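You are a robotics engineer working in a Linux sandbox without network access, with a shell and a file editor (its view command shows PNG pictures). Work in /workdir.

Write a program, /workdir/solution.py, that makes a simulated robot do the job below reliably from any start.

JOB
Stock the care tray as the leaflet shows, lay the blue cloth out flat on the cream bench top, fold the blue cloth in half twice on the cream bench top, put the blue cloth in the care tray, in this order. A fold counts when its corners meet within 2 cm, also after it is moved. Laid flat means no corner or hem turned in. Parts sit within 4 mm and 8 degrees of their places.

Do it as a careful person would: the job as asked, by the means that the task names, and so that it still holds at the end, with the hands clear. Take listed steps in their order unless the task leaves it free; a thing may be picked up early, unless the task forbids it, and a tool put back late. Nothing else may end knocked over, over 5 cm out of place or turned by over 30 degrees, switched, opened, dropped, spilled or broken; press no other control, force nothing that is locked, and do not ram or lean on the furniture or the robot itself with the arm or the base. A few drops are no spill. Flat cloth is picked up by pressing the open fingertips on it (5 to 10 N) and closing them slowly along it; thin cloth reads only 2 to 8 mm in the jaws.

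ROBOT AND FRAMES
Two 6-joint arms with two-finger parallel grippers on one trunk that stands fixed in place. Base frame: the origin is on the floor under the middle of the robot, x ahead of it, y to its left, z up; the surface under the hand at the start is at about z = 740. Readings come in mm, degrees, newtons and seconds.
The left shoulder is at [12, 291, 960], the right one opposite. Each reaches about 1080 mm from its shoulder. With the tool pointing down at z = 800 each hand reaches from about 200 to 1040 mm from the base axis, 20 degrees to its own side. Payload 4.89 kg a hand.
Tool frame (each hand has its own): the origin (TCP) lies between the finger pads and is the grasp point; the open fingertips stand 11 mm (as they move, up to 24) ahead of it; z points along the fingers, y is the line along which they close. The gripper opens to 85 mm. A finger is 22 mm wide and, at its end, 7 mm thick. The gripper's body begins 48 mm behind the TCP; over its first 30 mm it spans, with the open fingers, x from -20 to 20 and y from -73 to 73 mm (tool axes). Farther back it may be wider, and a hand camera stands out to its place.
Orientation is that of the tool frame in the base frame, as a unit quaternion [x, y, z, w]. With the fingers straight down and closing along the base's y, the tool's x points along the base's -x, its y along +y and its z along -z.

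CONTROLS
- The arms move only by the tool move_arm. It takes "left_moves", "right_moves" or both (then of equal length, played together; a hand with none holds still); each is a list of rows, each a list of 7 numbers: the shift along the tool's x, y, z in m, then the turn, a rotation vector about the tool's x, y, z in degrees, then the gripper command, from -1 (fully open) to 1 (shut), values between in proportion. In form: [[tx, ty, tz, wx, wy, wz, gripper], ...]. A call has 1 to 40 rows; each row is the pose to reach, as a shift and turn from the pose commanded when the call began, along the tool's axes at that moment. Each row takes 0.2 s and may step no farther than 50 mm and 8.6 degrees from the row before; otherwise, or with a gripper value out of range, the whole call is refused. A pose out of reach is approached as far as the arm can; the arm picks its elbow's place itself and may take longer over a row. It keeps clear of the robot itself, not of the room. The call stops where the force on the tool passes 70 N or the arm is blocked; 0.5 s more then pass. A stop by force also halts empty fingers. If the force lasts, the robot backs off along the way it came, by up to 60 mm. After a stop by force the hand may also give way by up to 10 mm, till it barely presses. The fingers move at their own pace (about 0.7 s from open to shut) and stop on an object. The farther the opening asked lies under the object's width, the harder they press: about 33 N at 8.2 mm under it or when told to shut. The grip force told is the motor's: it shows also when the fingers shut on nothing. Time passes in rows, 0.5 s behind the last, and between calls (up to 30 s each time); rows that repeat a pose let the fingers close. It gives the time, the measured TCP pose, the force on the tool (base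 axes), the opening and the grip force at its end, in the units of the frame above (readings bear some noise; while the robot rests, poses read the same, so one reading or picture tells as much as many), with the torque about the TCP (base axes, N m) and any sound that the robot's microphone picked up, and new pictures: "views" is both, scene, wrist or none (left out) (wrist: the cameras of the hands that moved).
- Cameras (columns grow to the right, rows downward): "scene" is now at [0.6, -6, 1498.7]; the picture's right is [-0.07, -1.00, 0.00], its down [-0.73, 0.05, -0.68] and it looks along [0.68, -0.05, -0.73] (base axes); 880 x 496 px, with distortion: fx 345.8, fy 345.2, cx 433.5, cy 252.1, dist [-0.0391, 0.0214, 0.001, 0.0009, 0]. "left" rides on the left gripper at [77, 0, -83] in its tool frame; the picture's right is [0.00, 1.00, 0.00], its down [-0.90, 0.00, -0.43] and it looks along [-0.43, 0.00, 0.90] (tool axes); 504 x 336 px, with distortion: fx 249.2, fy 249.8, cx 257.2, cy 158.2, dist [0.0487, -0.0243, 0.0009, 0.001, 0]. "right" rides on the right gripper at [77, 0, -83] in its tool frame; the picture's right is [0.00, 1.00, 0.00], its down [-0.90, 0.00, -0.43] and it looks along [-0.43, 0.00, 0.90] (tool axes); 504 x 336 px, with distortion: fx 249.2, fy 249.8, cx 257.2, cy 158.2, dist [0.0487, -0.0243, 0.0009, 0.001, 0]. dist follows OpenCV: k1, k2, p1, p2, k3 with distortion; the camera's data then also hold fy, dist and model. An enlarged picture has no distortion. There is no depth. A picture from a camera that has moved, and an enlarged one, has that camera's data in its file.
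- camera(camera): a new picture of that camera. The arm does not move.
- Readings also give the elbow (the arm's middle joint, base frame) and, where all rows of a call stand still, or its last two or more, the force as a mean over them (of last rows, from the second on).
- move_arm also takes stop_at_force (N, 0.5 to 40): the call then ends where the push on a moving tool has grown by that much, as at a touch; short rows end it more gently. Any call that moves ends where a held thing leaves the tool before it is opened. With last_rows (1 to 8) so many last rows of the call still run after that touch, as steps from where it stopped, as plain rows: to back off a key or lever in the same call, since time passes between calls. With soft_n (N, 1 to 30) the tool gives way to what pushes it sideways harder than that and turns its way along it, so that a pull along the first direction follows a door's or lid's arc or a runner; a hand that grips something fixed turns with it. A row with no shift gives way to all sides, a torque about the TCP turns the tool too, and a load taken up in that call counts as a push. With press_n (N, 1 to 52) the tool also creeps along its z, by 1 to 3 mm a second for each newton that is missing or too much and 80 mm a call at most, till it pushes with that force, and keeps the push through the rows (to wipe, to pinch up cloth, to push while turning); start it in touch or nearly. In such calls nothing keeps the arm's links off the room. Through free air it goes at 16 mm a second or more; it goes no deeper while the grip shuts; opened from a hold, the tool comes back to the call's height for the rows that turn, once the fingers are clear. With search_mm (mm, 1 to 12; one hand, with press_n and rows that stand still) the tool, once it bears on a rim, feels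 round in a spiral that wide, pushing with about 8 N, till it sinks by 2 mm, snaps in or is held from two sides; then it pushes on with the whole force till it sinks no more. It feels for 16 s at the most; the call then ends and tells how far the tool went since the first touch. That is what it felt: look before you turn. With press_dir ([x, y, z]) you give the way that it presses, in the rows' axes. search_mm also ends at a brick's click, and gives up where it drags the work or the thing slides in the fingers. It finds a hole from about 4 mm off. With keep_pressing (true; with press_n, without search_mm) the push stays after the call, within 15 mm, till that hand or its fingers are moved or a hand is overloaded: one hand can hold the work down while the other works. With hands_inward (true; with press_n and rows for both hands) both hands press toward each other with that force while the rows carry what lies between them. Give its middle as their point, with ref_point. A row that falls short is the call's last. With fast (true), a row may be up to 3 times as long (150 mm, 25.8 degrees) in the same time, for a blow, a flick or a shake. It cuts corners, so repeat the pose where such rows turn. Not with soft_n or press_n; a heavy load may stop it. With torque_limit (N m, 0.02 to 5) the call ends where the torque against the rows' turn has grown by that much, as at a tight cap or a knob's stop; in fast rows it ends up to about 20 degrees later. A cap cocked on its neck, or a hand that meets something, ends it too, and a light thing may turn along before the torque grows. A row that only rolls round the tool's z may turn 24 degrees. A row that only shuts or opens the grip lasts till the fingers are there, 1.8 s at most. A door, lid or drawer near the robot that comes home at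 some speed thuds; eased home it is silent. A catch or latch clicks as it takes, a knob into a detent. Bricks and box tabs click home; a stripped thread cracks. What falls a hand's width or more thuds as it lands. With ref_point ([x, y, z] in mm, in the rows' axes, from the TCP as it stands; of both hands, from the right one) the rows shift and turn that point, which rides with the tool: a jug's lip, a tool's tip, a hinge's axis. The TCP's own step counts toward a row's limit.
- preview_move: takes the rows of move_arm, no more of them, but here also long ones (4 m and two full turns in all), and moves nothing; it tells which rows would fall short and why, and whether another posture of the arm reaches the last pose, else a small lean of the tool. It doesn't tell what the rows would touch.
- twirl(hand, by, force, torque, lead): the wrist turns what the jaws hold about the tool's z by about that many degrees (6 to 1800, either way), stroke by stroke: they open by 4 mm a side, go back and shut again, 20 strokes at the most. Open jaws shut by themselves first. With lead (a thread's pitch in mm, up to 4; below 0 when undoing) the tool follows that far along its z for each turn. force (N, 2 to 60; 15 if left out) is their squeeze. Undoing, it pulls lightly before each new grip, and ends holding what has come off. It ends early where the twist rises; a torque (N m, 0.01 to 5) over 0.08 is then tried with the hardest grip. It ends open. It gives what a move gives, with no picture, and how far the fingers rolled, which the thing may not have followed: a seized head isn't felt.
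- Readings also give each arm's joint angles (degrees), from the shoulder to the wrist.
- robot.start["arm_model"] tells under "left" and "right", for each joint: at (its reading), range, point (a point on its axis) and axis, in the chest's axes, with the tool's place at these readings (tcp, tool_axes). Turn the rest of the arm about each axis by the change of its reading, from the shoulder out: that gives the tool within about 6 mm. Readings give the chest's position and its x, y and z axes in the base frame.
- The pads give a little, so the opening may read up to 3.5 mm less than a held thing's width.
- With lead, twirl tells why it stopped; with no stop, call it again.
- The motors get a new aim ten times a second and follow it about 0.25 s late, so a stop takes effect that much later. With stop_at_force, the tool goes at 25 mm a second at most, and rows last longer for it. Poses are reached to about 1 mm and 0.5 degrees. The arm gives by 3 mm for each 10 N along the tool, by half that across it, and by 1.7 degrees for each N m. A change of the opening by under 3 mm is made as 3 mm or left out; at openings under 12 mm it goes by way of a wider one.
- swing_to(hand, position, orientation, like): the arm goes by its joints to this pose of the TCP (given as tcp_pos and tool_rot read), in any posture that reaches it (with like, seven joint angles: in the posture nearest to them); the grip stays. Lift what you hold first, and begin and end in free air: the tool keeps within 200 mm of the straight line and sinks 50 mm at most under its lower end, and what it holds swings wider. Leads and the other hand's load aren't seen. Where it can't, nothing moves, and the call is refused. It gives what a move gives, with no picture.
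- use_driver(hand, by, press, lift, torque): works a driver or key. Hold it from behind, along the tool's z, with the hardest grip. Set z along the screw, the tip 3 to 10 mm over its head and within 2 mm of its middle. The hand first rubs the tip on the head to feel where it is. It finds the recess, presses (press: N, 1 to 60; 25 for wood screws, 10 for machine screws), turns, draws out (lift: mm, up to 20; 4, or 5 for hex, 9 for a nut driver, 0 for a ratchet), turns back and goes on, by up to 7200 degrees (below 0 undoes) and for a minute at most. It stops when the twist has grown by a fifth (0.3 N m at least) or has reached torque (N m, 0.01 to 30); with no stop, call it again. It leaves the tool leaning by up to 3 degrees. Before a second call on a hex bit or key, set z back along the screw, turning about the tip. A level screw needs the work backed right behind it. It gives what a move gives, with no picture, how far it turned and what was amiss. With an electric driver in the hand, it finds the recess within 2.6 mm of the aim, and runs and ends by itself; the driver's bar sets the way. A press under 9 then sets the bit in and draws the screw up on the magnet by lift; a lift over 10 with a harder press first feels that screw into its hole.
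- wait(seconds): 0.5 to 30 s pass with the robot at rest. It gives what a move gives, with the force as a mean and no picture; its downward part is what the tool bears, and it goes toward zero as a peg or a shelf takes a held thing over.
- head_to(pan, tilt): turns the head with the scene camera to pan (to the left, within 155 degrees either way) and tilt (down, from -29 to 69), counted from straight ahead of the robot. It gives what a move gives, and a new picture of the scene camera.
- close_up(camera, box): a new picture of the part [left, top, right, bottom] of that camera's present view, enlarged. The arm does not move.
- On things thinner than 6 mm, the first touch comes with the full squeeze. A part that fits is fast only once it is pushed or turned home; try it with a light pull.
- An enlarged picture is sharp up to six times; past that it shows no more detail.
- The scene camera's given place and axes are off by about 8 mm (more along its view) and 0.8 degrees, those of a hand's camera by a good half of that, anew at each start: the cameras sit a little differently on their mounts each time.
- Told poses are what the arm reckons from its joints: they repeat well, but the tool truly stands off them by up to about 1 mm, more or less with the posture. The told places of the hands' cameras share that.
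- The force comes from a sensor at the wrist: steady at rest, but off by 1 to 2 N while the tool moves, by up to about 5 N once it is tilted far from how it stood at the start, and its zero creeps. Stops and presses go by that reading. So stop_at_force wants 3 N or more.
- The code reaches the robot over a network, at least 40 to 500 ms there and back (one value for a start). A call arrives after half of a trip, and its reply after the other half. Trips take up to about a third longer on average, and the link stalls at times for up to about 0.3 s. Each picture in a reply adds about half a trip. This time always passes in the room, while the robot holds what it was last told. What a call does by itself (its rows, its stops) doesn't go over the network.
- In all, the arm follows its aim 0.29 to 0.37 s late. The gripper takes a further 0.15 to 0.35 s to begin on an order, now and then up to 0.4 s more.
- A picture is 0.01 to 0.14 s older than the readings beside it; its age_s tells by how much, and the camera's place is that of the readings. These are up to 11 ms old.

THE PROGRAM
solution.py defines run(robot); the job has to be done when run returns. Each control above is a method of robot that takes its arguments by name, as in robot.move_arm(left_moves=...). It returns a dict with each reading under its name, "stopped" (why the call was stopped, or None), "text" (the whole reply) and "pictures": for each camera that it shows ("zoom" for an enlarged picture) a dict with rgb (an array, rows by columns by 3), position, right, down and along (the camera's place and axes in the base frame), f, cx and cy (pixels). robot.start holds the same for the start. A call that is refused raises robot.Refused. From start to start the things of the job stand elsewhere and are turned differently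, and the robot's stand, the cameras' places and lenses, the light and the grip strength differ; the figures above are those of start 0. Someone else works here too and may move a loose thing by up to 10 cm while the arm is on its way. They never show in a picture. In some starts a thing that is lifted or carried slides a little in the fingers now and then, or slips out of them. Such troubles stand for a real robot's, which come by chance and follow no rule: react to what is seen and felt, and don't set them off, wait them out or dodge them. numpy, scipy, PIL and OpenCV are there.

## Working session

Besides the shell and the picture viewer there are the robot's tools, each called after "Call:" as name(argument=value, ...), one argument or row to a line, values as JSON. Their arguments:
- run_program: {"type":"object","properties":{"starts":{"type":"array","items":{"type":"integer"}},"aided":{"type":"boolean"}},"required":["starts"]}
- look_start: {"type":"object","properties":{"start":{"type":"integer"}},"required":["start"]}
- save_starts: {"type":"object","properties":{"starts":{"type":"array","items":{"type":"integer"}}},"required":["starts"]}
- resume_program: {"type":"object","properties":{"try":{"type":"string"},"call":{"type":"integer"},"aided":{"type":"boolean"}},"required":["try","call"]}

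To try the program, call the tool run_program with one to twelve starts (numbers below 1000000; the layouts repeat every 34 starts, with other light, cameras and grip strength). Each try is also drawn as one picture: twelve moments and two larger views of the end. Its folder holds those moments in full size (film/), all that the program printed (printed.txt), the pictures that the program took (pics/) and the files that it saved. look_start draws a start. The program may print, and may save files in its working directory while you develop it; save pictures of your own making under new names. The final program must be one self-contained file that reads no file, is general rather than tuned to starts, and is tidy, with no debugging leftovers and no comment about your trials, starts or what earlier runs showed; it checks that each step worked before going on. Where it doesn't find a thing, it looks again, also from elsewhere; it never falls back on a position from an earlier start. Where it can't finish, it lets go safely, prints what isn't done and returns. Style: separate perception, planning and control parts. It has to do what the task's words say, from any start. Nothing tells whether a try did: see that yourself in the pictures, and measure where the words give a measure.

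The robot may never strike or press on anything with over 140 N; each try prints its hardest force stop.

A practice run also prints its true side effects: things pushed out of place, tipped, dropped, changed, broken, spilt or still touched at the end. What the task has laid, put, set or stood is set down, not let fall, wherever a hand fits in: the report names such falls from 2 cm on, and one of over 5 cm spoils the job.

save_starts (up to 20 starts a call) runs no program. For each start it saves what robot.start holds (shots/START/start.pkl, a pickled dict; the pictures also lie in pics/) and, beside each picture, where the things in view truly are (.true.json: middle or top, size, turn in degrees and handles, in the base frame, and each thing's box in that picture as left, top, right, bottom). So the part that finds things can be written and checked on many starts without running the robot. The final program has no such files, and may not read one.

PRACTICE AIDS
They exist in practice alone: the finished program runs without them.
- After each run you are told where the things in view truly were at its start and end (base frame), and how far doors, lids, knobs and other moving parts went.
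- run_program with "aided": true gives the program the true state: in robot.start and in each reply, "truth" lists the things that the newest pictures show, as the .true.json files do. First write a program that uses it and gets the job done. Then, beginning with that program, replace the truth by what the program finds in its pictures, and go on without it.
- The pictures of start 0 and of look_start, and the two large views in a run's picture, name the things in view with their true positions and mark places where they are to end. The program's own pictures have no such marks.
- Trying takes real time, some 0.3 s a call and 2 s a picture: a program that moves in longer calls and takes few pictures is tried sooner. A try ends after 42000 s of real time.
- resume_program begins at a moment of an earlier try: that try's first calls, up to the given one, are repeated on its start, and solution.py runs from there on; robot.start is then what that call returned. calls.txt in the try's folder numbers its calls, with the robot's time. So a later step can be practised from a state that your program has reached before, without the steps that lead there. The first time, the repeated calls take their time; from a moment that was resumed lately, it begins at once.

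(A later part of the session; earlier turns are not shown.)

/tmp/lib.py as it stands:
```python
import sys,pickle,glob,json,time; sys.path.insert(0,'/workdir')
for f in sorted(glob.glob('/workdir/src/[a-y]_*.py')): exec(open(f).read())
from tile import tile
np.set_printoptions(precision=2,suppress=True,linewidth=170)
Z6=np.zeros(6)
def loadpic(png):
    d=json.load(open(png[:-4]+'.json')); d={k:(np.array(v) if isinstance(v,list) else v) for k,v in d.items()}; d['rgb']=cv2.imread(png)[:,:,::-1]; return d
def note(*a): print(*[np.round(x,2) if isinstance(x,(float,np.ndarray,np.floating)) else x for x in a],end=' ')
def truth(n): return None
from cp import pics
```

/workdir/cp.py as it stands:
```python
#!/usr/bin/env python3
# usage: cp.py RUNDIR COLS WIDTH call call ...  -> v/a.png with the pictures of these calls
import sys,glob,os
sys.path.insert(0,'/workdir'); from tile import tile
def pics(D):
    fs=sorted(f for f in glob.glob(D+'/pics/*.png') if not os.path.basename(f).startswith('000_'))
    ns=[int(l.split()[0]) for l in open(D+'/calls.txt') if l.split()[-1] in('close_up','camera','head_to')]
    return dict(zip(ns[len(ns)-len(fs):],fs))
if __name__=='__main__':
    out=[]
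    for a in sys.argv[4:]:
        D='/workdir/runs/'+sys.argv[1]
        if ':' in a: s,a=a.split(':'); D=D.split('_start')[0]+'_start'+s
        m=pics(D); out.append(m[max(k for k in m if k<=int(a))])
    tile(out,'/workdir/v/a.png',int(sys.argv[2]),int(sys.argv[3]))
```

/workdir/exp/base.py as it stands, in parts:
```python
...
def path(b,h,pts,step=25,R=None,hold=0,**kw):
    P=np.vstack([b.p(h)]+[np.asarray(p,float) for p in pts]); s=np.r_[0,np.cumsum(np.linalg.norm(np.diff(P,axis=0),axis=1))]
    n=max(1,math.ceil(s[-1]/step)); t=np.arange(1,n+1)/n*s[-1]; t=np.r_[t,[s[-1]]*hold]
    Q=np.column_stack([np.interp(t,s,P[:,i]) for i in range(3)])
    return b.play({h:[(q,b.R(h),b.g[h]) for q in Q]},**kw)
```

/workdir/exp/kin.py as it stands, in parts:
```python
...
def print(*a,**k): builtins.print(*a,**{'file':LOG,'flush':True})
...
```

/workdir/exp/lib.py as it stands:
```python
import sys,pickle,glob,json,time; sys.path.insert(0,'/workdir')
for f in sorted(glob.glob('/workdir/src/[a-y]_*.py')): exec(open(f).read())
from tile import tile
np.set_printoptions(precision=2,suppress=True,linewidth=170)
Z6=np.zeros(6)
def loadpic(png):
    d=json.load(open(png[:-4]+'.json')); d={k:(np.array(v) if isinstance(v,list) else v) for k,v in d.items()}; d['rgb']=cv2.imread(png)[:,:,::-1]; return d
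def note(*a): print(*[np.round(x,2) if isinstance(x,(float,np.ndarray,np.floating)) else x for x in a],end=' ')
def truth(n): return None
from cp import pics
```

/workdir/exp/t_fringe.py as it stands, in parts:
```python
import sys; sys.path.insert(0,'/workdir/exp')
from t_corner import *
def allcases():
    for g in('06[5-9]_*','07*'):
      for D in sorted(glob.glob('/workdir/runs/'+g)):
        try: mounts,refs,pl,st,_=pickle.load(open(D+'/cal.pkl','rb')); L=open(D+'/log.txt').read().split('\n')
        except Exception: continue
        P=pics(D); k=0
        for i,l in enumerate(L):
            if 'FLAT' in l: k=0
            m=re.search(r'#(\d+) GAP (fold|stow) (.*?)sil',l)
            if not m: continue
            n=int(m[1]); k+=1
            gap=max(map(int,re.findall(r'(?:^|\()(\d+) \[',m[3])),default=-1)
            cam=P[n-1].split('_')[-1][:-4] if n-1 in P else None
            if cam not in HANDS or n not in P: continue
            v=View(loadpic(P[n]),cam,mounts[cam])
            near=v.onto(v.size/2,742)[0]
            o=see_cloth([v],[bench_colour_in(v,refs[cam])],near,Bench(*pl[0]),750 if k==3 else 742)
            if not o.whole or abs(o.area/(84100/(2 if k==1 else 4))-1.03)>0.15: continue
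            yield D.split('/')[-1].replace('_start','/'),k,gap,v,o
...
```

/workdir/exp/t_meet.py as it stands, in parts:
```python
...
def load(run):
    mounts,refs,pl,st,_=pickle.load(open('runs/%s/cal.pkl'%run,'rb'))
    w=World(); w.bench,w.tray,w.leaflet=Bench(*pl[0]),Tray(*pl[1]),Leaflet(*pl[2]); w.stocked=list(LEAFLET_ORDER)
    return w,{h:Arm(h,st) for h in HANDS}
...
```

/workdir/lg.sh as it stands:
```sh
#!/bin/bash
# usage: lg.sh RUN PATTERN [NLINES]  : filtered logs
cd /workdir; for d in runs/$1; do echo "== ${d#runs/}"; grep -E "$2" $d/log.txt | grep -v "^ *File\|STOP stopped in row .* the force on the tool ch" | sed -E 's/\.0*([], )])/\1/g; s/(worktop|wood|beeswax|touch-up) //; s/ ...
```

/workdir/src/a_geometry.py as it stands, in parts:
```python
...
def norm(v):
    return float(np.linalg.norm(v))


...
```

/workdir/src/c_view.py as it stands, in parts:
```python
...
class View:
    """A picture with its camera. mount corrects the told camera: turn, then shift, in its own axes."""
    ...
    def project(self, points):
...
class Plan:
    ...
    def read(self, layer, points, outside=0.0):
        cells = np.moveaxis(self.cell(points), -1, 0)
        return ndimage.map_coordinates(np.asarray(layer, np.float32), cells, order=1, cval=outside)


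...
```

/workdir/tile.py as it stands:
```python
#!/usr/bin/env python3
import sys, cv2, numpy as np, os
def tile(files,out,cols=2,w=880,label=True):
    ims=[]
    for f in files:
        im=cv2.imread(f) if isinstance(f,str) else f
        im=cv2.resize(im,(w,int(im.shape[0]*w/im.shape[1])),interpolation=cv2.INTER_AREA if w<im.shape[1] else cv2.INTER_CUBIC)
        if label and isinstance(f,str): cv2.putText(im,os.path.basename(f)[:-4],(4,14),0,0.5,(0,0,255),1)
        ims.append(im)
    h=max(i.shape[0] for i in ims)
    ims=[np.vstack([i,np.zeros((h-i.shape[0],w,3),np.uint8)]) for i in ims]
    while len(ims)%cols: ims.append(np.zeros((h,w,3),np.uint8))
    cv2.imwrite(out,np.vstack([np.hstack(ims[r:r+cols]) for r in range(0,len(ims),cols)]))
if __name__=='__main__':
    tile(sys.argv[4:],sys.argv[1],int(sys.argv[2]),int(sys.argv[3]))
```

Call:
run_program(
  starts=[66,67,68,69,70,71,72,73,74,75,76,95],
  aided=true,
)

```text
start 66: the program ran to its end; ended at 777 s after 441 calls; force stops 0; side effects: none; picture: runs/077_start66/film.png
truly, at the start (base frame, mm): care tray middle [630.0, -137.0, 760.0], turned -86.0 degrees; worktop oil bottle middle [671.0, -550.0, 793.0], turned -157.0 degrees; wood soap bottle middle [791.0, -14.0, 789.0], turned -64.0 degrees; beeswax jar middle [724.0, -435.0, 766.0], turned 84.0 degrees; touch-up stick middle [826.0, -206.0, 775.0], turned -151.0 degrees; touch-up pen middle [893.0, -1.0, 776.0], turned -56.0 degrees; blue cloth middle [710.0, 195.0, 757.0], its own corners [[683.0, 304.0, 741.0], [684.0, 194.0, 741.0], [807.0, 80.0, 746.0], [646.0, 237.0, 743.0]], 25% lying open; cream bench top top [880.0, 0.0, 740.0], turned -90.0 degrees; care tray top [627.0, -91.0, 746.0], turned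 -86.0 degrees; care kit leaflet middle [1088.0, -199.0, 873.0], turned -107.0 degrees
truly, at the end (base frame, mm): care tray middle [630.0, -137.0, 760.0], turned -86.0 degrees; worktop oil bottle middle [714.0, -237.0, 799.0], turned -86.0 degrees; wood soap bottle middle [662.0, -240.0, 795.0], turned -85.0 degrees; beeswax jar middle [606.0, -244.0, 772.0], turned -86.0 degrees; touch-up stick middle [548.0, -222.0, 781.0], turned 171.0 degrees; touch-up pen middle [552.0, -273.0, 782.0], turned -136.0 degrees; blue cloth middle [616.0, -95.0, 750.0], its own corners [[541.0, -164.0, 749.0], [559.0, -164.0, 758.0], [552.0, -170.0, 753.0], [551.0, -166.0, 752.0]], 27% lying open; cream bench top top [880.0, 0.0, 740.0], turned -90.0 degrees; care tray top [627.0, -91.0, 746.0], turned -86.0 degrees
Done: the tray is stocked, and the cloth lies folded in it.

start 67: the program ran to its end; ended at 1497 s after 823 calls; force stops 0; side effects: none; picture: runs/077_start67/film.png
truly, at the start (base frame, mm): care tray middle [628.0, -160.0, 760.0], turned -89.0 degrees; worktop oil bottle middle [840.0, -249.0, 793.0], turned -178.0 degrees; wood soap bottle middle [844.0, -174.0, 789.0], turned 121.0 degrees; beeswax jar middle [649.0, -440.0, 766.0], turned -82.0 degrees; touch-up stick middle [923.0, -396.0, 775.0], turned 78.0 degrees; touch-up pen middle [915.0, -101.0, 776.0], turned -80.0 degrees; blue cloth middle [719.0, 216.0, 758.0], its own corners [[705.0, 331.0, 741.0], [697.0, 222.0, 741.0], [805.0, 92.0, 743.0], [655.0, 248.0, 741.0]], 28% lying open; cream bench top top [880.0, 0.0, 740.0], turned -90.0 degrees; care tray top [627.0, -114.0, 746.0], turned -89.0 degrees
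truly, at the end (base frame, mm): care tray middle [628.0, -160.0, 760.0], turned -89.0 degrees; worktop oil bottle middle [707.0, -264.0, 799.0], turned -87.0 degrees; wood soap bottle middle [656.0, -264.0, 795.0], turned -89.0 degrees; beeswax jar middle [598.0, -265.0, 772.0], turned -87.0 degrees; touch-up stick middle [541.0, -240.0, 781.0], turned 58.0 degrees; touch-up pen middle [544.0, -293.0, 782.0], turned -50.0 degrees; blue cloth middle [618.0, -112.0, 750.0], its own corners [[556.0, -189.0, 761.0], [547.0, -181.0, 759.0], [551.0, -184.0, 747.0], [555.0, -182.0, 759.0]], 26% lying open; cream bench top top [880.0, 0.0, 740.0], turned -90.0 degrees; care tray top [627.0, -114.0, 746.0], turned -89.0 degrees
Beginning again with the cloth: it does not lie folded in the tray.
Beginning again with the cloth: the corners of the second fold do not meet.
Done: the tray is stocked, and the cloth lies folded in it.

start 68: the program ran to its end; ended at 1438 s after 806 calls; force stops 0; side effects: none; picture: runs/077_start68/film.png
truly, at the start (base frame, mm): care tray middle [657.0, -250.0, 760.0], turned -94.0 degrees; worktop oil bottle middle [721.0, -503.0, 793.0], turned 64.0 degrees; wood soap bottle middle [525.0, -538.0, 789.0], turned -122.0 degrees; beeswax jar middle [616.0, -499.0, 766.0], turned 174.0 degrees; touch-up stick middle [866.0, -277.0, 775.0], turned 145.0 degrees; touch-up pen middle [886.0, -156.0, 776.0], turned -83.0 degrees; blue cloth middle [673.0, 76.0, 758.0], its own corners [[610.0, 171.0, 741.0], [649.0, 75.0, 741.0], [789.0, 17.0, 741.0], [631.0, 72.0, 782.0]], 20% lying open; cream bench top top [880.0, -100.0, 740.0], turned -90.0 degrees; care tray top [661.0, -204.0, 746.0], turned -94.0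 degrees
truly, at the end (base frame, mm): care tray middle [657.0, -250.0, 760.0], turned -94.0 degrees; worktop oil bottle middle [727.0, -361.0, 799.0], turned -93.0 degrees; wood soap bottle middle [675.0, -357.0, 795.0], turned -89.0 degrees; beeswax jar middle [619.0, -354.0, 772.0], turned -93.0 degrees; touch-up stick middle [565.0, -323.0, 781.0], turned 115.0 degrees; touch-up pen middle [562.0, -374.0, 782.0], turned -63.0 degrees; blue cloth middle [652.0, -203.0, 751.0], its own corners [[583.0, -270.0, 763.0], [572.0, -253.0, 759.0], [567.0, -257.0, 758.0], [582.0, -260.0, 764.0]], 26% lying open; cream bench top top [880.0, -100.0, 740.0], turned -90.0 degrees; care tray top [661.0, -204.0, 746.0], turned -94.0 degrees
Beginning again with the cloth: it does not lie folded in the tray.
Done: the tray is stocked, and the cloth lies folded in it.

start 69: the program ran to its end; ended at 851 s after 541 calls; force stops 0; side effects: none; picture: runs/077_start69/film.png
truly, at the start (base frame, mm): care tray middle [660.0, -220.0, 760.0], turned -90.0 degrees; worktop oil bottle middle [702.0, -525.0, 793.0], turned -90.0 degrees; wood soap bottle middle [539.0, -427.0, 789.0], turned -2.0 degrees; beeswax jar middle [885.0, -216.0, 766.0], turned -69.0 degrees; touch-up stick middle [895.0, -307.0, 775.0], turned -139.0 degrees; touch-up pen middle [897.0, -132.0, 776.0], turned -73.0 degrees; blue cloth middle [661.0, 143.0, 757.0], its own corners [[657.0, 269.0, 741.0], [666.0, 164.0, 740.0], [752.0, 32.0, 741.0], [601.0, 159.0, 741.0]], 26% lying open; cream bench top top [880.0, -50.0, 740.0], turned -90.0 degrees; care tray top [660.0, -174.0, 746.0], turned -90.0 degrees
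truly, at the end (base frame, mm): care tray middle [660.0, -220.0, 760.0], turned -90.0 degrees; worktop oil bottle middle [737.0, -325.0, 799.0], turned -70.0 degrees; wood soap bottle middle [686.0, -325.0, 795.0], turned -90.0 degrees; beeswax jar middle [629.0, -325.0, 772.0], turned -88.0 degrees; touch-up stick middle [574.0, -299.0, 781.0], turned -169.0 degrees; touch-up pen middle [573.0, -351.0, 782.0], turned -48.0 degrees; blue cloth middle [650.0, -175.0, 749.0], its own corners [[587.0, -247.0, 751.0], [579.0, -246.0, 747.0], [584.0, -236.0, 763.0], [583.0, -244.0, 754.0]], 26% lying open; cream bench top top [880.0, -50.0, 740.0], turned -90.0 degrees; care tray top [660.0, -174.0, 746.0], turned -90.0 degrees
Done: the tray is stocked, and the cloth lies folded in it.

start 70: the program ran to its end; ended at 679 s after 458 calls; force stops 0; side effects: none; picture: runs/077_start70/film.png
truly, at the start (base frame, mm): care tray middle [654.0, -105.0, 760.0], turned -93.0 degrees; worktop oil bottle middle [717.0, -393.0, 793.0], turned -23.0 degrees; wood soap bottle middle [629.0, -412.0, 789.0], turned -64.0 degrees; beeswax jar middle [867.0, -240.0, 766.0], turned -28.0 degrees; touch-up stick middle [845.0, 21.0, 775.0], turned -83.0 degrees; touch-up pen middle [809.0, 86.0, 776.0], turned -92.0 degrees; blue cloth middle [702.0, 305.0, 757.0], its own corners [[629.0, 402.0, 741.0], [664.0, 311.0, 743.0], [813.0, 267.0, 741.0], [689.0, 310.0, 780.0]], 19% lying open; cream bench top top [880.0, 100.0, 740.0], turned -90.0 degrees; care tray top [657.0, -59.0, 746.0], turned -93.0 degrees
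truly, at the end (base frame, mm): care tray middle [654.0, -105.0, 760.0], turned -93.0 degrees; worktop oil bottle middle [728.0, -213.0, 799.0], turned -93.0 degrees; wood soap bottle middle [675.0, -211.0, 795.0], turned -90.0 degrees; beeswax jar middle [618.0, -208.0, 772.0], turned -92.0 degrees; touch-up stick middle [564.0, -179.0, 781.0], turned -133.0 degrees; touch-up pen middle [561.0, -233.0, 782.0], turned 178.0 degrees; blue cloth middle [644.0, -59.0, 752.0], its own corners [[575.0, -127.0, 770.0], [586.0, -121.0, 767.0], [566.0, -112.0, 770.0], [575.0, -118.0, 764.0]], 26% lying open; cream bench top top [880.0, 100.0, 740.0], turned -90.0 degrees; care tray top [657.0, -59.0, 746.0], turned -93.0 degrees
Done: the tray is stocked, and the cloth lies folded in it.

start 71: the program ran to its end; ended at 933 s after 519 calls; force stops 0; side effects: none; picture: runs/077_start71/film.png
truly, at the start (base frame, mm): care tray middle [660.0, 20.0, 760.0], turned -84.0 degrees; worktop oil bottle middle [848.0, -160.0, 793.0], turned 93.0 degrees; wood soap bottle middle [830.0, -77.0, 789.0], turned -95.0 degrees; beeswax jar middle [670.0, -195.0, 766.0], turned 24.0 degrees; touch-up stick middle [783.0, -199.0, 775.0], turned -11.0 degrees; touch-up pen middle [814.0, 35.0, 776.0], turned -77.0 degrees; blue cloth middle [683.0, 417.0, 759.0], its own corners [[677.0, 545.0, 744.0], [655.0, 428.0, 741.0], [767.0, 329.0, 741.0], [648.0, 416.0, 785.0]], 19% lying open; cream bench top top [880.0, 200.0, 740.0], turned -90.0 degrees; care tray top [655.0, 66.0, 746.0], turned -84.0 degrees
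truly, at the end (base frame, mm): care tray middle [660.0, 20.0, 760.0], turned -84.0 degrees; worktop oil bottle middle [748.0, -76.0, 799.0], turned -84.0 degrees; wood soap bottle middle [697.0, -82.0, 795.0], turned -88.0 degrees; beeswax jar middle [640.0, -87.0, 772.0], turned -85.0 degrees; touch-up stick middle [582.0, -68.0, 781.0], turned -41.0 degrees; touch-up pen middle [588.0, -118.0, 782.0], turned -56.0 degrees; blue cloth middle [649.0, 67.0, 751.0], its own corners [[594.0, -8.0, 754.0], [596.0, -13.0, 754.0], [589.0, -8.0, 762.0], [576.0, -6.0, 751.0]], 25% lying open; cream bench top top [880.0, 200.0, 740.0], turned -90.0 degrees; care tray top [655.0, 66.0, 746.0], turned -84.0 degrees
Done: the tray is stocked, and the cloth lies folded in it.

start 72: the program ran to its end; ended at 918 s after 553 calls; force stops 0; side effects: none; picture: runs/077_start72/film.png
truly, at the start (base frame, mm): care tray middle [640.0, -70.0, 760.0], turned -96.0 degrees; worktop oil bottle middle [858.0, -146.0, 793.0], turned -87.0 degrees; wood soap bottle middle [714.0, -287.0, 789.0], turned 97.0 degrees; beeswax jar middle [537.0, -362.0, 766.0], turned 64.0 degrees; touch-up stick middle [835.0, 27.0, 775.0], turned -139.0 degrees; touch-up pen middle [859.0, -16.0, 776.0], turned -117.0 degrees; blue cloth middle [676.0, 261.0, 756.0], its own corners [[654.0, 382.0, 745.0], [667.0, 281.0, 740.0], [799.0, 201.0, 749.0], [592.0, 263.0, 741.0]], 28% lying open; cream bench top top [880.0, 100.0, 740.0], turned -90.0 degrees; care tray top [645.0, -25.0, 746.0], turned -96.0 degrees
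truly, at the end (base frame, mm): care tray middle [640.0, -70.0, 760.0], turned -96.0 degrees; worktop oil bottle middle [707.0, -183.0, 799.0], turned -97.0 degrees; wood soap bottle middle [655.0, -178.0, 795.0], turned -97.0 degrees; beeswax jar middle [598.0, -172.0, 772.0], turned -95.0 degrees; touch-up stick middle [546.0, -140.0, 781.0], turned -159.0 degrees; touch-up pen middle [540.0, -192.0, 782.0], turned -107.0 degrees; blue cloth middle [637.0, -23.0, 749.0], its own corners [[561.0, -83.0, 760.0], [563.0, -80.0, 762.0], [556.0, -77.0, 752.0], [562.0, -80.0, 758.0]], 26% lying open; cream bench top top [880.0, 100.0, 740.0], turned -90.0 degrees; care tray top [645.0, -25.0, 746.0], turned -96.0 degrees
Done: the tray is stocked, and the cloth lies folded in it.

start 73: the program ran to its end; ended at 955 s after 546 calls; force stops 0; side effects: none; picture: runs/077_start73/film.png
truly, at the start (base frame, mm): care tray middle [641.0, -109.0, 760.0], turned 94.0 degrees; worktop oil bottle middle [837.0, -325.0, 793.0], turned 130.0 degrees; wood soap bottle middle [842.0, -204.0, 789.0], turned 120.0 degrees; beeswax jar middle [608.0, -474.0, 766.0], turned 176.0 degrees; touch-up stick middle [729.0, -373.0, 775.0], turned 6.0 degrees; touch-up pen middle [857.0, 44.0, 776.0], turned -121.0 degrees; blue cloth middle [648.0, 224.0, 760.0], its own corners [[657.0, 347.0, 743.0], [669.0, 245.0, 741.0], [715.0, 99.0, 741.0], [623.0, 270.0, 785.0]], 20% lying open; cream bench top top [880.0, 50.0, 740.0], turned -90.0 degrees; care tray top [644.0, -155.0, 746.0], turned 94.0 degrees
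truly, at the end (base frame, mm): care tray middle [641.0, -109.0, 760.0], turned 94.0 degrees; worktop oil bottle middle [557.0, -8.0, 799.0], turned 88.0 degrees; wood soap bottle middle [609.0, -5.0, 795.0], turned 92.0 degrees; beeswax jar middle [666.0, -2.0, 772.0], turned 95.0 degrees; touch-up stick middle [722.0, -24.0, 781.0], turned -14.0 degrees; touch-up pen middle [720.0, 28.0, 782.0], turned 27.0 degrees; blue cloth middle [642.0, -148.0, 749.0], its own corners [[588.0, -227.0, 756.0], [587.0, -231.0, 748.0], [577.0, -226.0, 751.0], [582.0, -226.0, 747.0]], 27% lying open; cream bench top top [880.0, 50.0, 740.0], turned -90.0 degrees; care tray top [644.0, -154.0, 746.0], turned 94.0 degrees
Done: the tray is stocked, and the cloth lies folded in it.

start 74: the program ran to its end; ended at 948 s after 522 calls; force stops 0; side effects: none; picture: runs/077_start74/film.png
truly, at the start (base frame, mm): care tray middle [684.0, -160.0, 760.0], turned -91.0 degrees; worktop oil bottle middle [868.0, -189.0, 793.0], turned -43.0 degrees; wood soap bottle middle [795.0, -368.0, 789.0], turned -171.0 degrees; beeswax jar middle [632.0, -370.0, 766.0], turned -156.0 degrees; touch-up stick middle [781.0, -466.0, 775.0], turned -48.0 degrees; touch-up pen middle [936.0, -128.0, 776.0], turned -121.0 degrees; blue cloth middle [698.0, 180.0, 756.0], its own corners [[686.0, 300.0, 743.0], [708.0, 211.0, 741.0], [780.0, 75.0, 741.0], [709.0, 238.0, 779.0]], 24% lying open; cream bench top top [930.0, 0.0, 740.0], turned -90.0 degrees; care tray top [684.0, -114.0, 746.0], turned -91.0 degrees
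truly, at the end (base frame, mm): care tray middle [684.0, -160.0, 760.0], turned -91.0 degrees; worktop oil bottle middle [760.0, -266.0, 799.0], turned -85.0 degrees; wood soap bottle middle [708.0, -266.0, 795.0], turned -91.0 degrees; beeswax jar middle [651.0, -265.0, 772.0], turned -91.0 degrees; touch-up stick middle [596.0, -237.0, 781.0], turned -71.0 degrees; touch-up pen middle [594.0, -290.0, 782.0], turned -91.0 degrees; blue cloth middle [670.0, -108.0, 749.0], its own corners [[608.0, -184.0, 749.0], [607.0, -180.0, 750.0], [611.0, -189.0, 749.0], [612.0, -187.0, 757.0]], 26% lying open; cream bench top top [930.0, 0.0, 740.0], turned -90.0 degrees; care tray top [684.0, -114.0, 746.0], turned -91.0 degrees
Done: the tray is stocked, and the cloth lies folded in it.

start 75: the program ran to its end; ended at 917 s after 531 calls; force stops 0; side effects: none; picture: runs/077_start75/film.png
truly, at the start (base frame, mm): care tray middle [670.0, -243.0, 760.0], turned -86.0 degrees; worktop oil bottle middle [684.0, -526.0, 793.0], turned 28.0 degrees; wood soap bottle middle [839.0, -501.0, 789.0], turned 20.0 degrees; beeswax jar middle [863.0, -422.0, 766.0], turned 20.0 degrees; touch-up stick middle [657.0, -445.0, 775.0], turned 121.0 degrees; touch-up pen middle [848.0, -135.0, 776.0], turned -67.0 degrees; blue cloth middle [777.0, 96.0, 757.0], its own corners [[780.0, 212.0, 741.0], [757.0, 107.0, 741.0], [841.0, -46.0, 754.0], [720.0, 149.0, 745.0]], 27% lying open; cream bench top top [930.0, -100.0, 740.0], turned -90.0 degrees; care tray top [667.0, -197.0, 746.0], turned -86.0 degrees
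truly, at the end (base frame, mm): care tray middle [670.0, -243.0, 760.0], turned -86.0 degrees; worktop oil bottle middle [756.0, -344.0, 799.0], turned -87.0 degrees; wood soap bottle middle [703.0, -346.0, 795.0], turned -89.0 degrees; beeswax jar middle [646.0, -350.0, 772.0], turned -87.0 degrees; touch-up stick middle [588.0, -328.0, 781.0], turned 112.0 degrees; touch-up pen middle [593.0, -379.0, 782.0], turned -36.0 degrees; blue cloth middle [663.0, -197.0, 751.0], its own corners [[604.0, -273.0, 759.0], [604.0, -269.0, 755.0], [597.0, -275.0, 747.0], [603.0, -268.0, 759.0]], 26% lying open; cream bench top top [930.0, -100.0, 740.0], turned -90.0 degrees; care tray top [667.0, -197.0, 746.0], turned -86.0 degrees
Done: the tray is stocked, and the cloth lies folded in it.

start 76: the program ran to its end; ended at 835 s after 540 calls; force stops 0; side effects: none; picture: runs/077_start76/film.png
truly, at the start (base frame, mm): care tray middle [705.0, -209.0, 760.0], turned -91.0 degrees; worktop oil bottle middle [980.0, -276.0, 793.0], turned 104.0 degrees; wood soap bottle middle [703.0, -453.0, 789.0], turned 131.0 degrees; beeswax jar middle [976.0, -390.0, 766.0], turned 145.0 degrees; touch-up stick middle [781.0, -522.0, 775.0], turned 49.0 degrees; touch-up pen middle [955.0, -92.0, 776.0], turned -64.0 degrees; blue cloth middle [778.0, 158.0, 757.0], its own corners [[722.0, 262.0, 741.0], [740.0, 161.0, 744.0], [865.0, 63.0, 741.0], [850.0, 199.0, 741.0]], 26% lying open; cream bench top top [930.0, -50.0, 740.0], turned -90.0 degrees; care tray top [705.0, -163.0, 746.0], turned -91.0 degrees
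truly, at the end (base frame, mm): care tray middle [705.0, -209.0, 760.0], turned -91.0 degrees; worktop oil bottle middle [781.0, -315.0, 799.0], turned -92.0 degrees; wood soap bottle middle [729.0, -314.0, 795.0], turned -92.0 degrees; beeswax jar middle [672.0, -314.0, 772.0], turned -88.0 degrees; touch-up stick middle [616.0, -287.0, 781.0], turned 38.0 degrees; touch-up pen middle [616.0, -339.0, 782.0], turned -35.0 degrees; blue cloth middle [700.0, -163.0, 751.0], its own corners [[631.0, -230.0, 762.0], [632.0, -231.0, 763.0], [632.0, -229.0, 764.0], [642.0, -231.0, 762.0]], 25% lying open; cream bench top top [930.0, -50.0, 740.0], turned -90.0 degrees; care tray top [705.0, -163.0, 746.0], turned -91.0 degrees
Done: the tray is stocked, and the cloth lies folded in it.

start 95: the program ran to its end; ended at 1126 s after 595 calls; force stops 0; side effects: none; picture: runs/077_start95/film.png
truly, at the start (base frame, mm): care tray middle [670.0, -28.0, 760.0], turned 94.0 degrees; worktop oil bottle middle [865.0, -66.0, 793.0], turned 150.0 degrees; wood soap bottle middle [703.0, -324.0, 789.0], turned -4.0 degrees; beeswax jar middle [881.0, -274.0, 766.0], turned -159.0 degrees; touch-up stick middle [840.0, -147.0, 775.0], turned 13.0 degrees; touch-up pen middle [826.0, 17.0, 776.0], turned -126.0 degrees; blue cloth middle [782.0, 367.0, 759.0], its own corners [[778.0, 469.0, 741.0], [751.0, 388.0, 741.0], [838.0, 284.0, 745.0], [754.0, 409.0, 750.0]], 17% lying open; cream bench top top [930.0, 150.0, 740.0], turned -90.0 degrees; care tray top [674.0, -74.0, 746.0], turned 94.0 degrees
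truly, at the end (base frame, mm): care tray middle [670.0, -28.0, 760.0], turned 94.0 degrees; worktop oil bottle middle [584.0, 70.0, 799.0], turned 101.0 degrees; wood soap bottle middle [636.0, 75.0, 795.0], turned 93.0 degrees; beeswax jar middle [693.0, 79.0, 772.0], turned 95.0 degrees; touch-up stick middle [750.0, 58.0, 781.0], turned -17.0 degrees; touch-up pen middle [747.0, 111.0, 782.0], turned -106.0 degrees; blue cloth middle [669.0, -72.0, 750.0], its own corners [[601.0, -141.0, 757.0], [616.0, -144.0, 755.0], [607.0, -143.0, 762.0], [600.0, -142.0, 753.0]], 26% lying open; cream bench top top [930.0, 150.0, 740.0], turned -90.0 degrees; care tray top [674.0, -74.0, 746.0], turned 94.0 degrees
Done: the tray is stocked, and the cloth lies folded in it.
```

```bash
cd /workdir && cat > gp.sh <<'EOF'
#!/bin/bash
W=175 ./lg.sh "$1" 'GAP (fold|stow)|scooped|FLAT|BOTCH' | sed -E 's/^[0-9]+ #[0-9]+ //; s/GAP //; s/ sil (\[[0-9,]*\]) \[[0-9,]*\]/ \1/; s/(\.[0-9])[0-9]/\1/g' | paste -sd' ' | sed 's/== /\n/g; s/scooped/|/g'
EOF
chmod +x gp.sh; ./gp.sh '077_*';  ./lg.sh '077_*' 'label [0-9]|ROLL|BUMP|stroke|LOST' | sed -E 's/^[0-9]+ #[0-9]+ //; s/ bottle//' | paste -sd';' | sed 's/== /\n/g'; python3 exp/t_corner.py stow '077*' 2>/dev/null
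```

```text
077_start66 FLAT | (20/52 10/40) fold ((7 [4,-5,2]) (20 [-13,1,15])) [290,151,295,141] 5.2 7.1 | (0/46 10/40) fold 24 [0,3,2,1] [[-2,-3,0],[2,7,4],[-12,-0,21]] [150,145,152,143] 7.0 9.7 | (-10/46 -0/40) stow 20 [0,3,2,1] [[10,-2,3],[11,-6,4],[18,0,9]] [148,148,146,151] 4.5 8.2 
077_start67 FLAT | (20/46 10/40) fold ((6 [-0,-3,5]) (7 [2,-5,4])) [297,144,297,147] 4.8 3.9 | (-0/46 10/40) fold 12 [2,0,1,3] [[8,5,3],[-3,0,3],[-3,4,8]] [148,147,149,145] 5.6 4.2 | (0/46 0/40) stow 25 [0,3,2,1] [[0,11,4],[-16,19,5],[-13,17,8]] [140,146,158,161] 14.3 19.9 BOTCHED it does not lie folded in the tray FLAT | (20/46 0/40) fold ((22 [20,-4,7]) (20 [-19,6,3])) [289,160,299,150] 6.6 5.9 | (10/40 10/40) fold 168 [3,2,0,1] [[93,-117,3],[94,-136,10],[89,-142,12]] [162,150,163,143] 4.8 6.4 BOTCHED the corners of the second fold do not meet FLAT | (20/46 10/40) fold ((14 [-0,-6,13]) (2 [1,-2,1])) [300,144,295,146] 5.0 3.2 | (0/46 10/40) fold 14 [2,3,1,0] [[0,7,4],[1,-0,6],[8,9,7]] [152,147,149,150] 5.0 6.0 | (-10/46 0/40) stow 16 [2,1,3,0] [[-4,3,12],[4,2,12],[5,-5,14]] [142,152,152,151] 6.6 15.5 
077_start68 FLAT | (10/46 0/40) fold ((3 [1,-3,1]) (5 [-3,0,4])) [290,146,299,141] 6.5 5.0 | (-10/40 0/40) fold 13 [1,0,2,3] [[-4,-3,1],[-6,-6,1],[-10,-8,1]] [150,151,148,147] 4.7 4.1 | (-10/40 -0/40) stow 20 [2,3,1,0] [[-2,4,0],[13,-8,5],[11,-3,7]] [142,150,151,164] 5.2 19.0 BOTCHED it does not lie folded in the tray FLAT | (10/46 -0/40) fold ((6 [-2,-6,1]) (4 [2,-3,1])) [293,146,297,147] 4.0 5.6 | (-10/40 -0/40) fold 13 [2,1,0,3] [[-3,0,1],[9,2,5],[-2,1,5]] [146,139,151,152] 4.1 5.4 | (-10/40 0/40) stow 21 [2,1,0,3] [[5,4,1],[16,-13,5],[15,-3,6]] [139,149,152,153] 8.5 12.3 
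077_start69 FLAT | (10/46 0/40) fold ((10 [-6,2,8]) (6 [-3,-3,4])) [293,146,295,142] 5.9 7.5 | (-10/40 -0/40) fold 22 [1,0,3,2] [[1,6,3],[-1,-0,6],[-8,4,20]] [146,151,151,146] 5.1 5.2 | (0/40 10/40) stow 20 [1,0,3,2] [[8,-1,4],[4,2,7],[5,10,16]] [150,151,145,151] 2.1 6.5 
077_start70 FLAT | (30/40 0/40) fold ((5 [3,4,0]) (11 [8,2,8])) [288,145,302,140] 9.2 7.5 | (0/46 10/40) fold 18 [2,3,1,0] [[-2,6,1],[-3,17,5],[7,7,6]] [148,146,148,151] 3.8 5.7 | (10/46 10/40) stow 22 [3,1,0,2] [[11,-3,3],[-0,-9,6],[-9,6,6]] [141,145,151,157] 10.1 14.6 
077_start71 FLAT | (-30/40 10/33) fold ((9 [-7,0,5]) (12 [-11,1,5])) [292,145,299,142] 4.5 4.0 | (-50/52 10/40) fold 16 [3,0,1,2] [[3,9,3],[9,12,4],[7,4,10]] [144,140,152,150] 7.0 3.3 | (-50/46 10/33) stow 21 [3,0,1,2] [[18,-2,3],[20,-7,3],[13,-2,11]] [144,157,148,154] 8.6 16.3 
077_start72 FLAT | (30/52 0/40) fold ((18 [-9,-6,14]) (13 [11,4,5])) [289,144,300,142] 5 4.9 | (10/46 20/33) fold 16 [2,3,0,1] [[2,5,4],[5,5,5],[3,13,8]] [147,148,149,148] 3.0 3.6 | (10/52 10/40) stow 13 [2,3,0,1] [[6,-3,6],[5,-6,8],[7,-3,10]] [149,144,149,147] 3.7 9.9 
077_start73 FLAT | (30/40 0/40) fold ((9 [7,-1,5]) (7 [-3,2,6])) [289,143,301,145] 4.6 4.3 | (-0/46 10/40) fold 7 [3,1,2,0] [[4,-0,1],[-0,-6,1],[1,-4,6]] [149,150,150,147] 2.6 3.6 | (0/52 30/26) stow 12 [3,1,2,0] [[5,-5,1],[-5,0,4],[6,-1,9]] [141,142,149,153] 6.0 14.3 
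077_start74 FLAT | (10/40 -0/26) fold ((14 [-4,-8,11]) (11 [-7,-2,8])) [298,146,297,142] 6.0 3.9 | (-10/33 0/26) fold 13 [0,2,1,3] [[5,4,0],[-6,-0,1],[5,2,7]] [147,148,151,147] 2.8 2.7 | (0/33 0/26) stow 11 [0,2,1,3] [[3,-5,0],[-1,4,1],[4,-3,8]] [145,148,150,150] 2.6 6.4 
077_start75 FLAT | (10/33 10/26) fold ((14 [-7,-8,9]) (2 [1,2,0])) [292,144,298,147] 6.1 6.0 | (-20/33 10/26) fold 15 [2,1,3,0] [[-8,5,7],[-8,1,13],[-4,1,14]] [146,144,153,145] 3.4 2.7 | (-20/33 -0/26) stow 15 [2,1,0,3] [[7,6,8],[7,2,12],[6,7,12]] [143,153,147,149] 3.9 11.2 
077_start76 FLAT | (10/33 10/26) fold ((9 [-5,2,7]) (8 [2,2,7])) [293,145,301,137] 4.9 4.3 | (-10/33 0/26) fold 9 [0,1,2,3] [[1,3,0],[-1,3,1],[-3,8,3]] [150,149,148,146] 2.8 5.0 | (-10/33 0/26) stow 11 [0,3,1,2] [[11,-1,0],[1,-1,1],[1,1,2]] [145,152,144,156] 4.6 8.8 
077_start95 FLAT | (20/46 10/26) fold ((6 [-2,1,6]) (22 [-9,8,18])) [293,146,299,144] 5.7 4.6 | (0/46 10/26) fold 20 [3,0,1,2] [[-0,3,2],[-0,17,8],[5,9,17]] [148,147,153,148] 5.3 2.5 | (10/40 10/26) stow 16 [3,1,0,2] [[16,-2,2],[1,1,4],[7,-1,9]] [143,149,148,156] 5.2 11.1

077_start66;label 114 113.0;label 204 206.0;label 354 354.0;
077_start67;label 90 92.0;label 31 31.0;label 186 188.0;ROLL jar carry 3.00;LOST 36.8;label 189 191.0;
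077_start68;label 29 334.0;label 333 334.0;label 143 148.0;label 83 84.0;
077_start69;label 269 268.0;ROLL soap carry -9.00;LOST 30.7;label 260 259.0;label 199 201.0;
077_start70;label 247 247.0;label 203 206.0;label 241 242.0;
077_start71;label 3 3.00;label 179 175.0;label 295 294.0;
077_start72;label 185 183.0;label 8 7.00;label 334 334.0;
077_start73;label 42 40.0;ROLL oil carry 147.8;LOST 31.2;ROLL oil carry -63.1;label 323 321.0;ROLL oil carry -4.26;label 32 30.0;label 85 86.0;LOST 5.10;LOST 4.80;
077_start74;label 222 227.0;label 99 99.0;label 114 114.0;
077_start75;label 299 298.0;label 292 290.0;label 291 290.0;
077_start76;label 15 14.0;label 42 41.0;label 51 55.0;
077_start95;label 53 60.0;label 268 266.0;label 110 111.0
14
```

View /workdir/v/a.png

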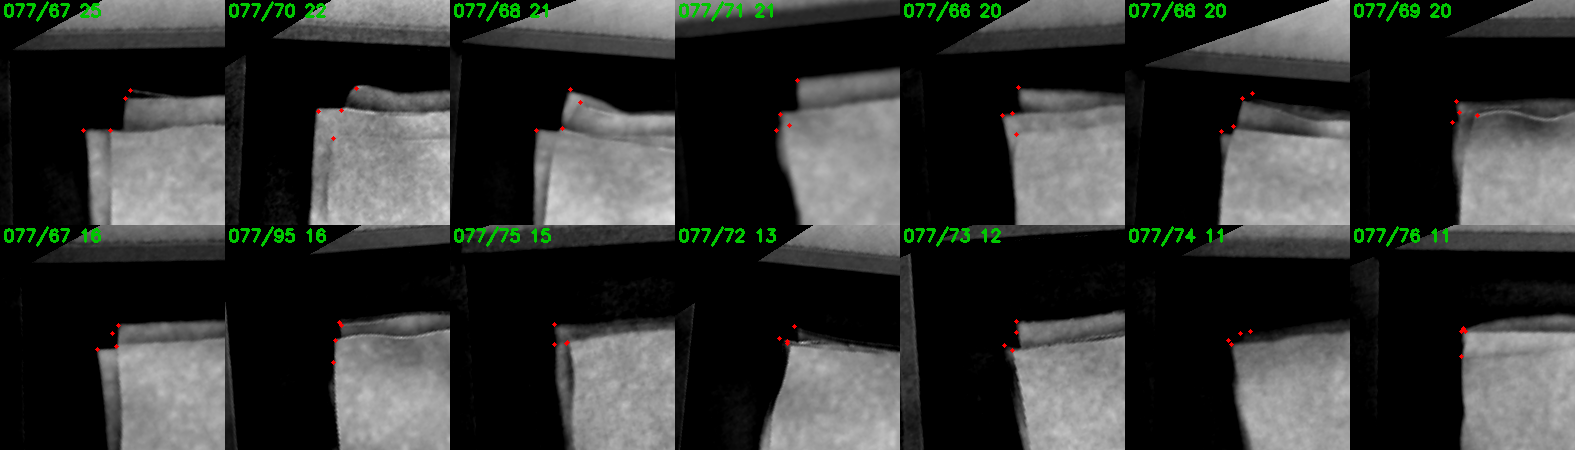

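```bash
cd /workdir && cat > exp/t_stages.py <<'EOF'
import glob,re,sys,numpy as np
def arr(l): return np.array(eval(l[l.rindex('[['):]))
def gap(C): return np.linalg.norm(C[:,None]-C[None],axis=2).max()
rows=[]
for g in sys.argv[1:]:
  for D in sorted(glob.glob('/workdir/runs/'+g)):
    L=open(D+'/log.txt').read().split('\n')
    for i,l in enumerate(L):
        if 'GAP stow' not in l: continue
        last=lambda k: max(j for j in range(i) if k in L[j])
        try:
            f=last('GAP fold'); st=[arr([x for x in L[:f] if 'TRUE' in x][-1])]
            s=last('GAP shifted'); st.append(arr([x for x in L[:s] if 'TRUE' in x][-1]))
            st+= [arr(L[last('CLASP')]),arr(L[last('clasped')]),arr(L[last(' hang ')]),arr(L[last('TRUE')])]
        except Exception as e: print(D,e); continue
        o=np.argsort(st[0][:,2]+st[1][:,2]+st[2][:,2]+st[3][:,2]+st[5][:,2],kind='stable')
        fm=lambda C:' '.join('%3d,%-3d'%tuple(x) for x in (C[o][1:]-C[o][0])[:,:2])
        print(D[-10:].replace('_start','/').replace('/0','')[-6:],[int(gap(C)) for C in st],'shf',fm(st[1]),'clp',fm(st[3]),'u%d'%st[3][:,0].mean(),'hang',' '.join('%3d,%-3d'%(a,c) for a,b,c in st[4][o]),'v%d'%st[4][:,1].mean(),'end',fm(st[5]))
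        rows.append([gap(C) for C in st])
print(np.mean(rows,0).round(1),np.percentile(rows,85,axis=0).round(1))
EOF
python3 exp/t_stages.py '07[567]_*'
```

```text
75/44 [14, 13, 16, 14, 13, 17] shf   3,4     8,-9    5,0   clp   0,4     3,-10   1,-1  u-20 hang  -2,2    -1,1     0,-3    0,1   v-61 end   2,3    14,-10  12,-1 
75/45 [9, 7, 13, 6, 5, 11] shf   1,2    -1,-3    2,2   clp   0,2    -4,-2   -3,3   u-13 hang  -1,-14   0,-16   0,-12   0,-12 v-66 end   4,1     0,-4   -5,2  
75/46 [16, 13, 21, 15, 14, 13] shf  -4,1     3,3    -8,9   clp  -5,2     2,4    -9,11  u-14 hang  -1,-13  -1,-12   0,-18   1,-5  v-69 end   0,0    11,0     2,8  
75/47 [16, 16, 16, 17, 17, 14] shf -14,1   -10,-3  -16,-1  clp -14,1    -7,-3  -16,-1  u-11 hang  -1,-25  -1,-12  -1,-16   0,-8  v-71 end -13,2   -12,0   -13,2  
75/48 [12, 10, 10, 5, 6, 13] shf  -8,1    -3,0    -1,0   clp  -3,0    -3,-2   -3,-1  u-10 hang  -1,-17  -2,-12  -1,-13   0,-11 v-71 end -12,5    -1,-3   -4,2  
75/48 [10, 9, 17, 15, 14, 12] shf   9,1     0,4     4,-1  clp   4,0    -5,8    -1,-2  u-18 hang  -1,-3    0,-9    1,3     0,-3  v-64 end   7,1     2,8     5,-3 
75/50 [21, 21, 22, 23, 23, 30] shf   3,21    0,19   -2,7   clp   4,22    1,23   -4,5   u-17 hang  -1,-6    0,-12  -1,-7    1,-2  v-62 end   3,23   -6,29    3,4  
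75/50 [9, 8, 11, 9, 8, 12] shf   1,2     0,3     2,6   clp  -1,2    -3,4    -3,8   u-19 hang   0,-7    0,-6    0,-3    1,-5  v-66 end   2,2     3,3     6,9  
75/51 [14, 14, 17, 12, 11, 15] shf   4,5     1,-5    2,7   clp   3,5    -1,-5   -1,7   u-17 hang  -1,-7   -1,-12  -2,-8    1,-7  v-61 end   9,3     7,-6    8,7  
75/52 [11, 11, 11, 15, 15, 11] shf  -5,1     3,-3   -6,4   clp  -7,1    -2,-2  -10,7   u-12 hang   0,-16   0,-10   1,-16   1,-4  v-69 end   0,-1   10,-4    4,2  
75/53 [12, 10, 11, 11, 10, 13] shf   1,-3   -1,6    -3,3   clp   1,-5   -1,5    -4,2   u-17 hang  -1,-8    0,-10   0,-6    1,-2  v-61 end   3,-5    3,3     0,3  
75/54 [7, 6, 7, 3, 4, 8] shf  -2,2    -2,0     3,3   clp  -1,1    -2,0     1,2   u-11 hang  -1,-10   0,-8    0,-6    1,-10 v-70 end   0,1     1,-1    6,4  
75/55 [14, 14, 15, 15, 15, 14] shf   8,-3   -6,0    -5,0   clp   6,-2   -6,0    -7,3   u-14 hang  -1,-11   0,-20   0,-6    1,-5  v-69 end  12,-3   -2,-1    0,2  
76/56 [11, 12, 15, 10, 9, 12] shf  -4,-4    7,-8    2,-9  clp  -4,-3    3,-7   -2,-7  u-17 hang  -1,-2   -1,3    -1,-6    1,0   v-62 end   0,-3   11,-6    6,-5 
76/57 [12, 11, 13, 13, 13, 18] shf   7,-2   -3,3     2,7   clp   4,-5   -5,2    -3,6   u-15 hang  -1,-7    0,-14  -1,-6    1,-5  v-75 end  15,-4    3,1     3,7  
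76/58 [9, 10, 10, 14, 13, 7] shf  -6,-4   -3,-5  -10,1   clp  -6,-4   -3,-5   -9,1   u-13 hang  -1,-13  -1,-6    0,-8    0,0   v-72 end  -1,-4    2,-5   -3,1  
76/59 [9, 8, 12, 8, 7, 11] shf   4,-1    0,0     7,5   clp   2,0    -2,1     4,6   u-18 hang   0,-7    0,-8    1,-6    1,-11 v-66 end   4,-2    3,-1   11,3  
76/60 [17, 15, 15, 14, 13, 14] shf  -9,5    -6,-2   -9,-1  clp  -7,6    -7,-2  -10,0   u-17 hang   0,-10   0,0     0,-1    1,3   v-63 end  -5,1     3,-3    1,-1 
76/61 [15, 13, 13, 17, 15, 13] shf  -9,-2   -7,2   -10,5   clp -12,-1  -10,3   -13,8   u-15 hang   0,-20   0,-9    0,-11   1,-6  v-62 end   0,-3    4,2     1,7  
76/62 [12, 11, 11, 13, 10, 11] shf  -8,4    -2,2    -9,2   clp  -8,3    -5,1   -11,2   u-14 hang  -2,-18  -2,-11  -2,-14  -1,-8  v-68 end  -2,2     2,1    -1,1  
76/63 [25, 25, 28, 22, 21, 32] shf   5,-7   -2,9    14,6   clp   3,-8   -2,11   11,13  u-16 hang  -1,-2    0,-5    0,2     1,-14 v-58 end  15,-7    1,7    26,12 
76/64 [18, 17, 25, 9, 10, 16] shf   5,2     2,-6    8,-1  clp   3,2     1,-7    4,-5  u-16 hang  -2,-4   -1,-6    0,-2    1,-7  v-66 end   2,2     2,-7    8,1  
76/65 [17, 16, 15, 13, 13, 15] shf  -8,-3   -7,6    -9,-1  clp  -5,-2  -10,6   -10,-3  u-18 hang  -1,-13  -1,-6    2,-2    1,-2  v-65 end  -8,-1   -5,7    -4,-1 
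76/77 [12, 11, 16, 10, 9, 8] shf   8,0     4,-5    3,5   clp   4,0     0,-4   -2,6   u-19 hang  -1,-2   -1,-8    0,-3    1,-1  v-63 end   5,1     4,-3    2,5  
76/83 [14, 13, 19, 8, 9, 10] shf   4,3    12,5     7,7   clp   1,4     6,6     2,8   u-19 hang   1,3     1,0     2,-4    2,0   v67 end   4,1     9,1     6,3  
77/66 [24, 13, 12, 13, 12, 20] shf  -3,2    -7,-1   -4,8   clp  -4,3    -9,0    -6,8   u-15 hang  -1,-12   0,-8    0,-1    0,-3  v-71 end  10,-2   11,-6   18,0  
77/67 [12, 12, 12, 11, 11, 25] shf   5,-8    1,3     4,3   clp   2,-9   -1,2     0,1   u-17 hang  -1,-1    0,-2    0,2     1,-1  v-64 end  16,-19   3,-2   16,-8 
77/67 [13, 13, 15, 10, 12, 15] shf   5,-1   -1,-2    8,-9  clp   0,0    -4,-1    2,-9  u-13 hang  -1,-8    1,-7    0,-2    0,-11 v-72 end   4,2    -4,3     5,-5 
77/68 [12, 12, 12, 11, 12, 19] shf  -2,4     6,-5    2,-2  clp  -1,4     4,-5    1,-1  u-16 hang  -1,-3   -2,-1    0,-8    1,-4  v-70 end  -2,4    13,-8   11,-3 
77/68 [12, 11, 16, 9, 9, 21] shf   1,4     3,-7    2,4   clp  -1,4     0,-5   -1,4   u-18 hang  -1,-2   -1,0     0,-2    1,0   v-66 end   5,4    16,-13  15,-3 
77/69 [21, 21, 29, 17, 17, 19] shf   6,-1    0,1     3,8   clp   4,-2   -3,2    -4,10  u-17 hang  -1,-3    0,-10   0,0     1,3   v-64 end   8,-1    4,2     5,10 
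77/70 [17, 17, 18, 11, 12, 22] shf  -6,-3   10,0     1,-8  clp  -3,-2    6,0    -1,-8  u-13 hang   0,-6   -1,-2    1,-14   0,-5  v-64 end  -9,6    11,-3    0,-9 
77/71 [15, 13, 21, 11, 14, 21] shf   9,0    11,-7    4,-4  clp   7,-2    7,-8    0,-3  u-17 hang   0,-2    0,-12   0,-13   2,-2  v-72 end  18,-2   20,-7   13,-2 
77/72 [15, 14, 16, 6, 8, 12] shf   4,-2    5,-5   12,-4  clp   0,-2   -1,-5    4,-5  u-18 hang  -1,2    -1,1     0,2     1,-4  v-61 end   6,-3    5,-6    7,-3 
77/73 [7, 7, 7, 7, 8, 12] shf   0,-4   -6,0    -4,0   clp  -2,-3   -7,0    -6,1   u-11 hang  -1,-19   0,-16  -1,-13   0,-11 v-65 end   5,-5   -5,0     6,-1 
77/74 [12, 11, 13, 11, 11, 11] shf   4,-5    1,6     3,-4  clp   0,-5   -2,6    -1,-4  u-19 hang  -1,-6    0,-8    0,-4    1,-6  v-66 end   3,-5   -1,4     4,-3 
77/75 [15, 13, 13, 7, 6, 15] shf   5,7     1,2     1,7   clp   4,5    -1,0    -2,6   u-17 hang  -3,-7   -1,-11  -1,-7    0,-6  v-72 end   7,6     7,2     6,7  
77/76 [9, 9, 10, 6, 7, 11] shf   4,-2    4,1     9,3   clp   2,-2    2,1     5,4   u-11 hang  -2,-11  -1,-15  -1,-14   0,-18 v-72 end   1,-1    1,1    11,-1 
77/95 [19, 19, 25, 12, 12, 16] shf   3,1    11,1     4,-5  clp  -1,1     8,-3   -3,-4  u-19 hang  -1,-2   -1,-2    0,-14   1,-2  v-58 end   1,1    16,-2    7,-1 
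[14.3 13.3 15.8 12.  12.  15.6] [18.2 16.8 21.2 15.2 15.6 20.5]
```

```bash
cd /workdir && grep -H " hang " runs/077_start{66,67,68,70,71,74}/log.txt | cut -c1-60; python3 - <<'EOF'
import sys,re; sys.path.insert(0,'/workdir/exp')
from lib import *
out=[]
for s in (66,67,68,70,71,74):
    D='/workdir/runs/077_start%d'%s; L=open(D+'/log.txt').read(); P=pics(D)
    n=int(re.findall(r'PIC (\d+) hang',L)[0 if s==67 else -1]); mounts=pickle.load(open(D+'/cal.pkl','rb'))[0]
    m=int(re.findall(r'#(\d+) GAP stow',L)[0 if s==67 else -1]); t=re.findall(r'#%d TRUE \S+ (.*)'%m,L)[0]; C=np.array(eval(t))
    v=View(loadpic(P[n]),'scene',mounts['scene']); c=v.project(C.mean(0)+(25,45,0)); k=v.focal[0]/norm(C.mean(0)-v.eye)
    M=np.array([[3/k,0,255-c[0]*3/k],[0,3/k,170-c[1]*3/k]]); im=cv2.warpAffine((v.rgb[:,:,::-1]*1.7).clip(0,255).astype(np.uint8),M,(510,300),flags=cv2.INTER_CUBIC)
    cv2.putText(im,str(s),(3,20),0,0.7,(0,0,255),2); out.append(im)
cv2.imwrite('v/a.png',np.vstack([np.hstack(out[:3]),np.hstack(out[3:])]))
EOF
```

```text
runs/077_start66/log.txt:  760 #434 PIC 434 hang [[-1.,-74.,
runs/077_start67/log.txt:  670 #431 PIC 431 hang [[0.,-72.,-
runs/077_start67/log.txt: 1482 #816 PIC 816 hang [[0.,-79.,-
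runs/077_start68/log.txt:  763 #462 PIC 462 hang [[1.,-70.,-
runs/077_start68/log.txt: 1422 #799 PIC 799 hang [[-0.,-72.,
runs/077_start70/log.txt:  665 #451 PIC 451 hang [[0.,-70.,-
runs/077_start71/log.txt:  915 #512 PIC 512 hang [[0.,-71.,-
runs/077_start74/log.txt:  931 #515 PIC 515 hang [[-1.,-66.,
```

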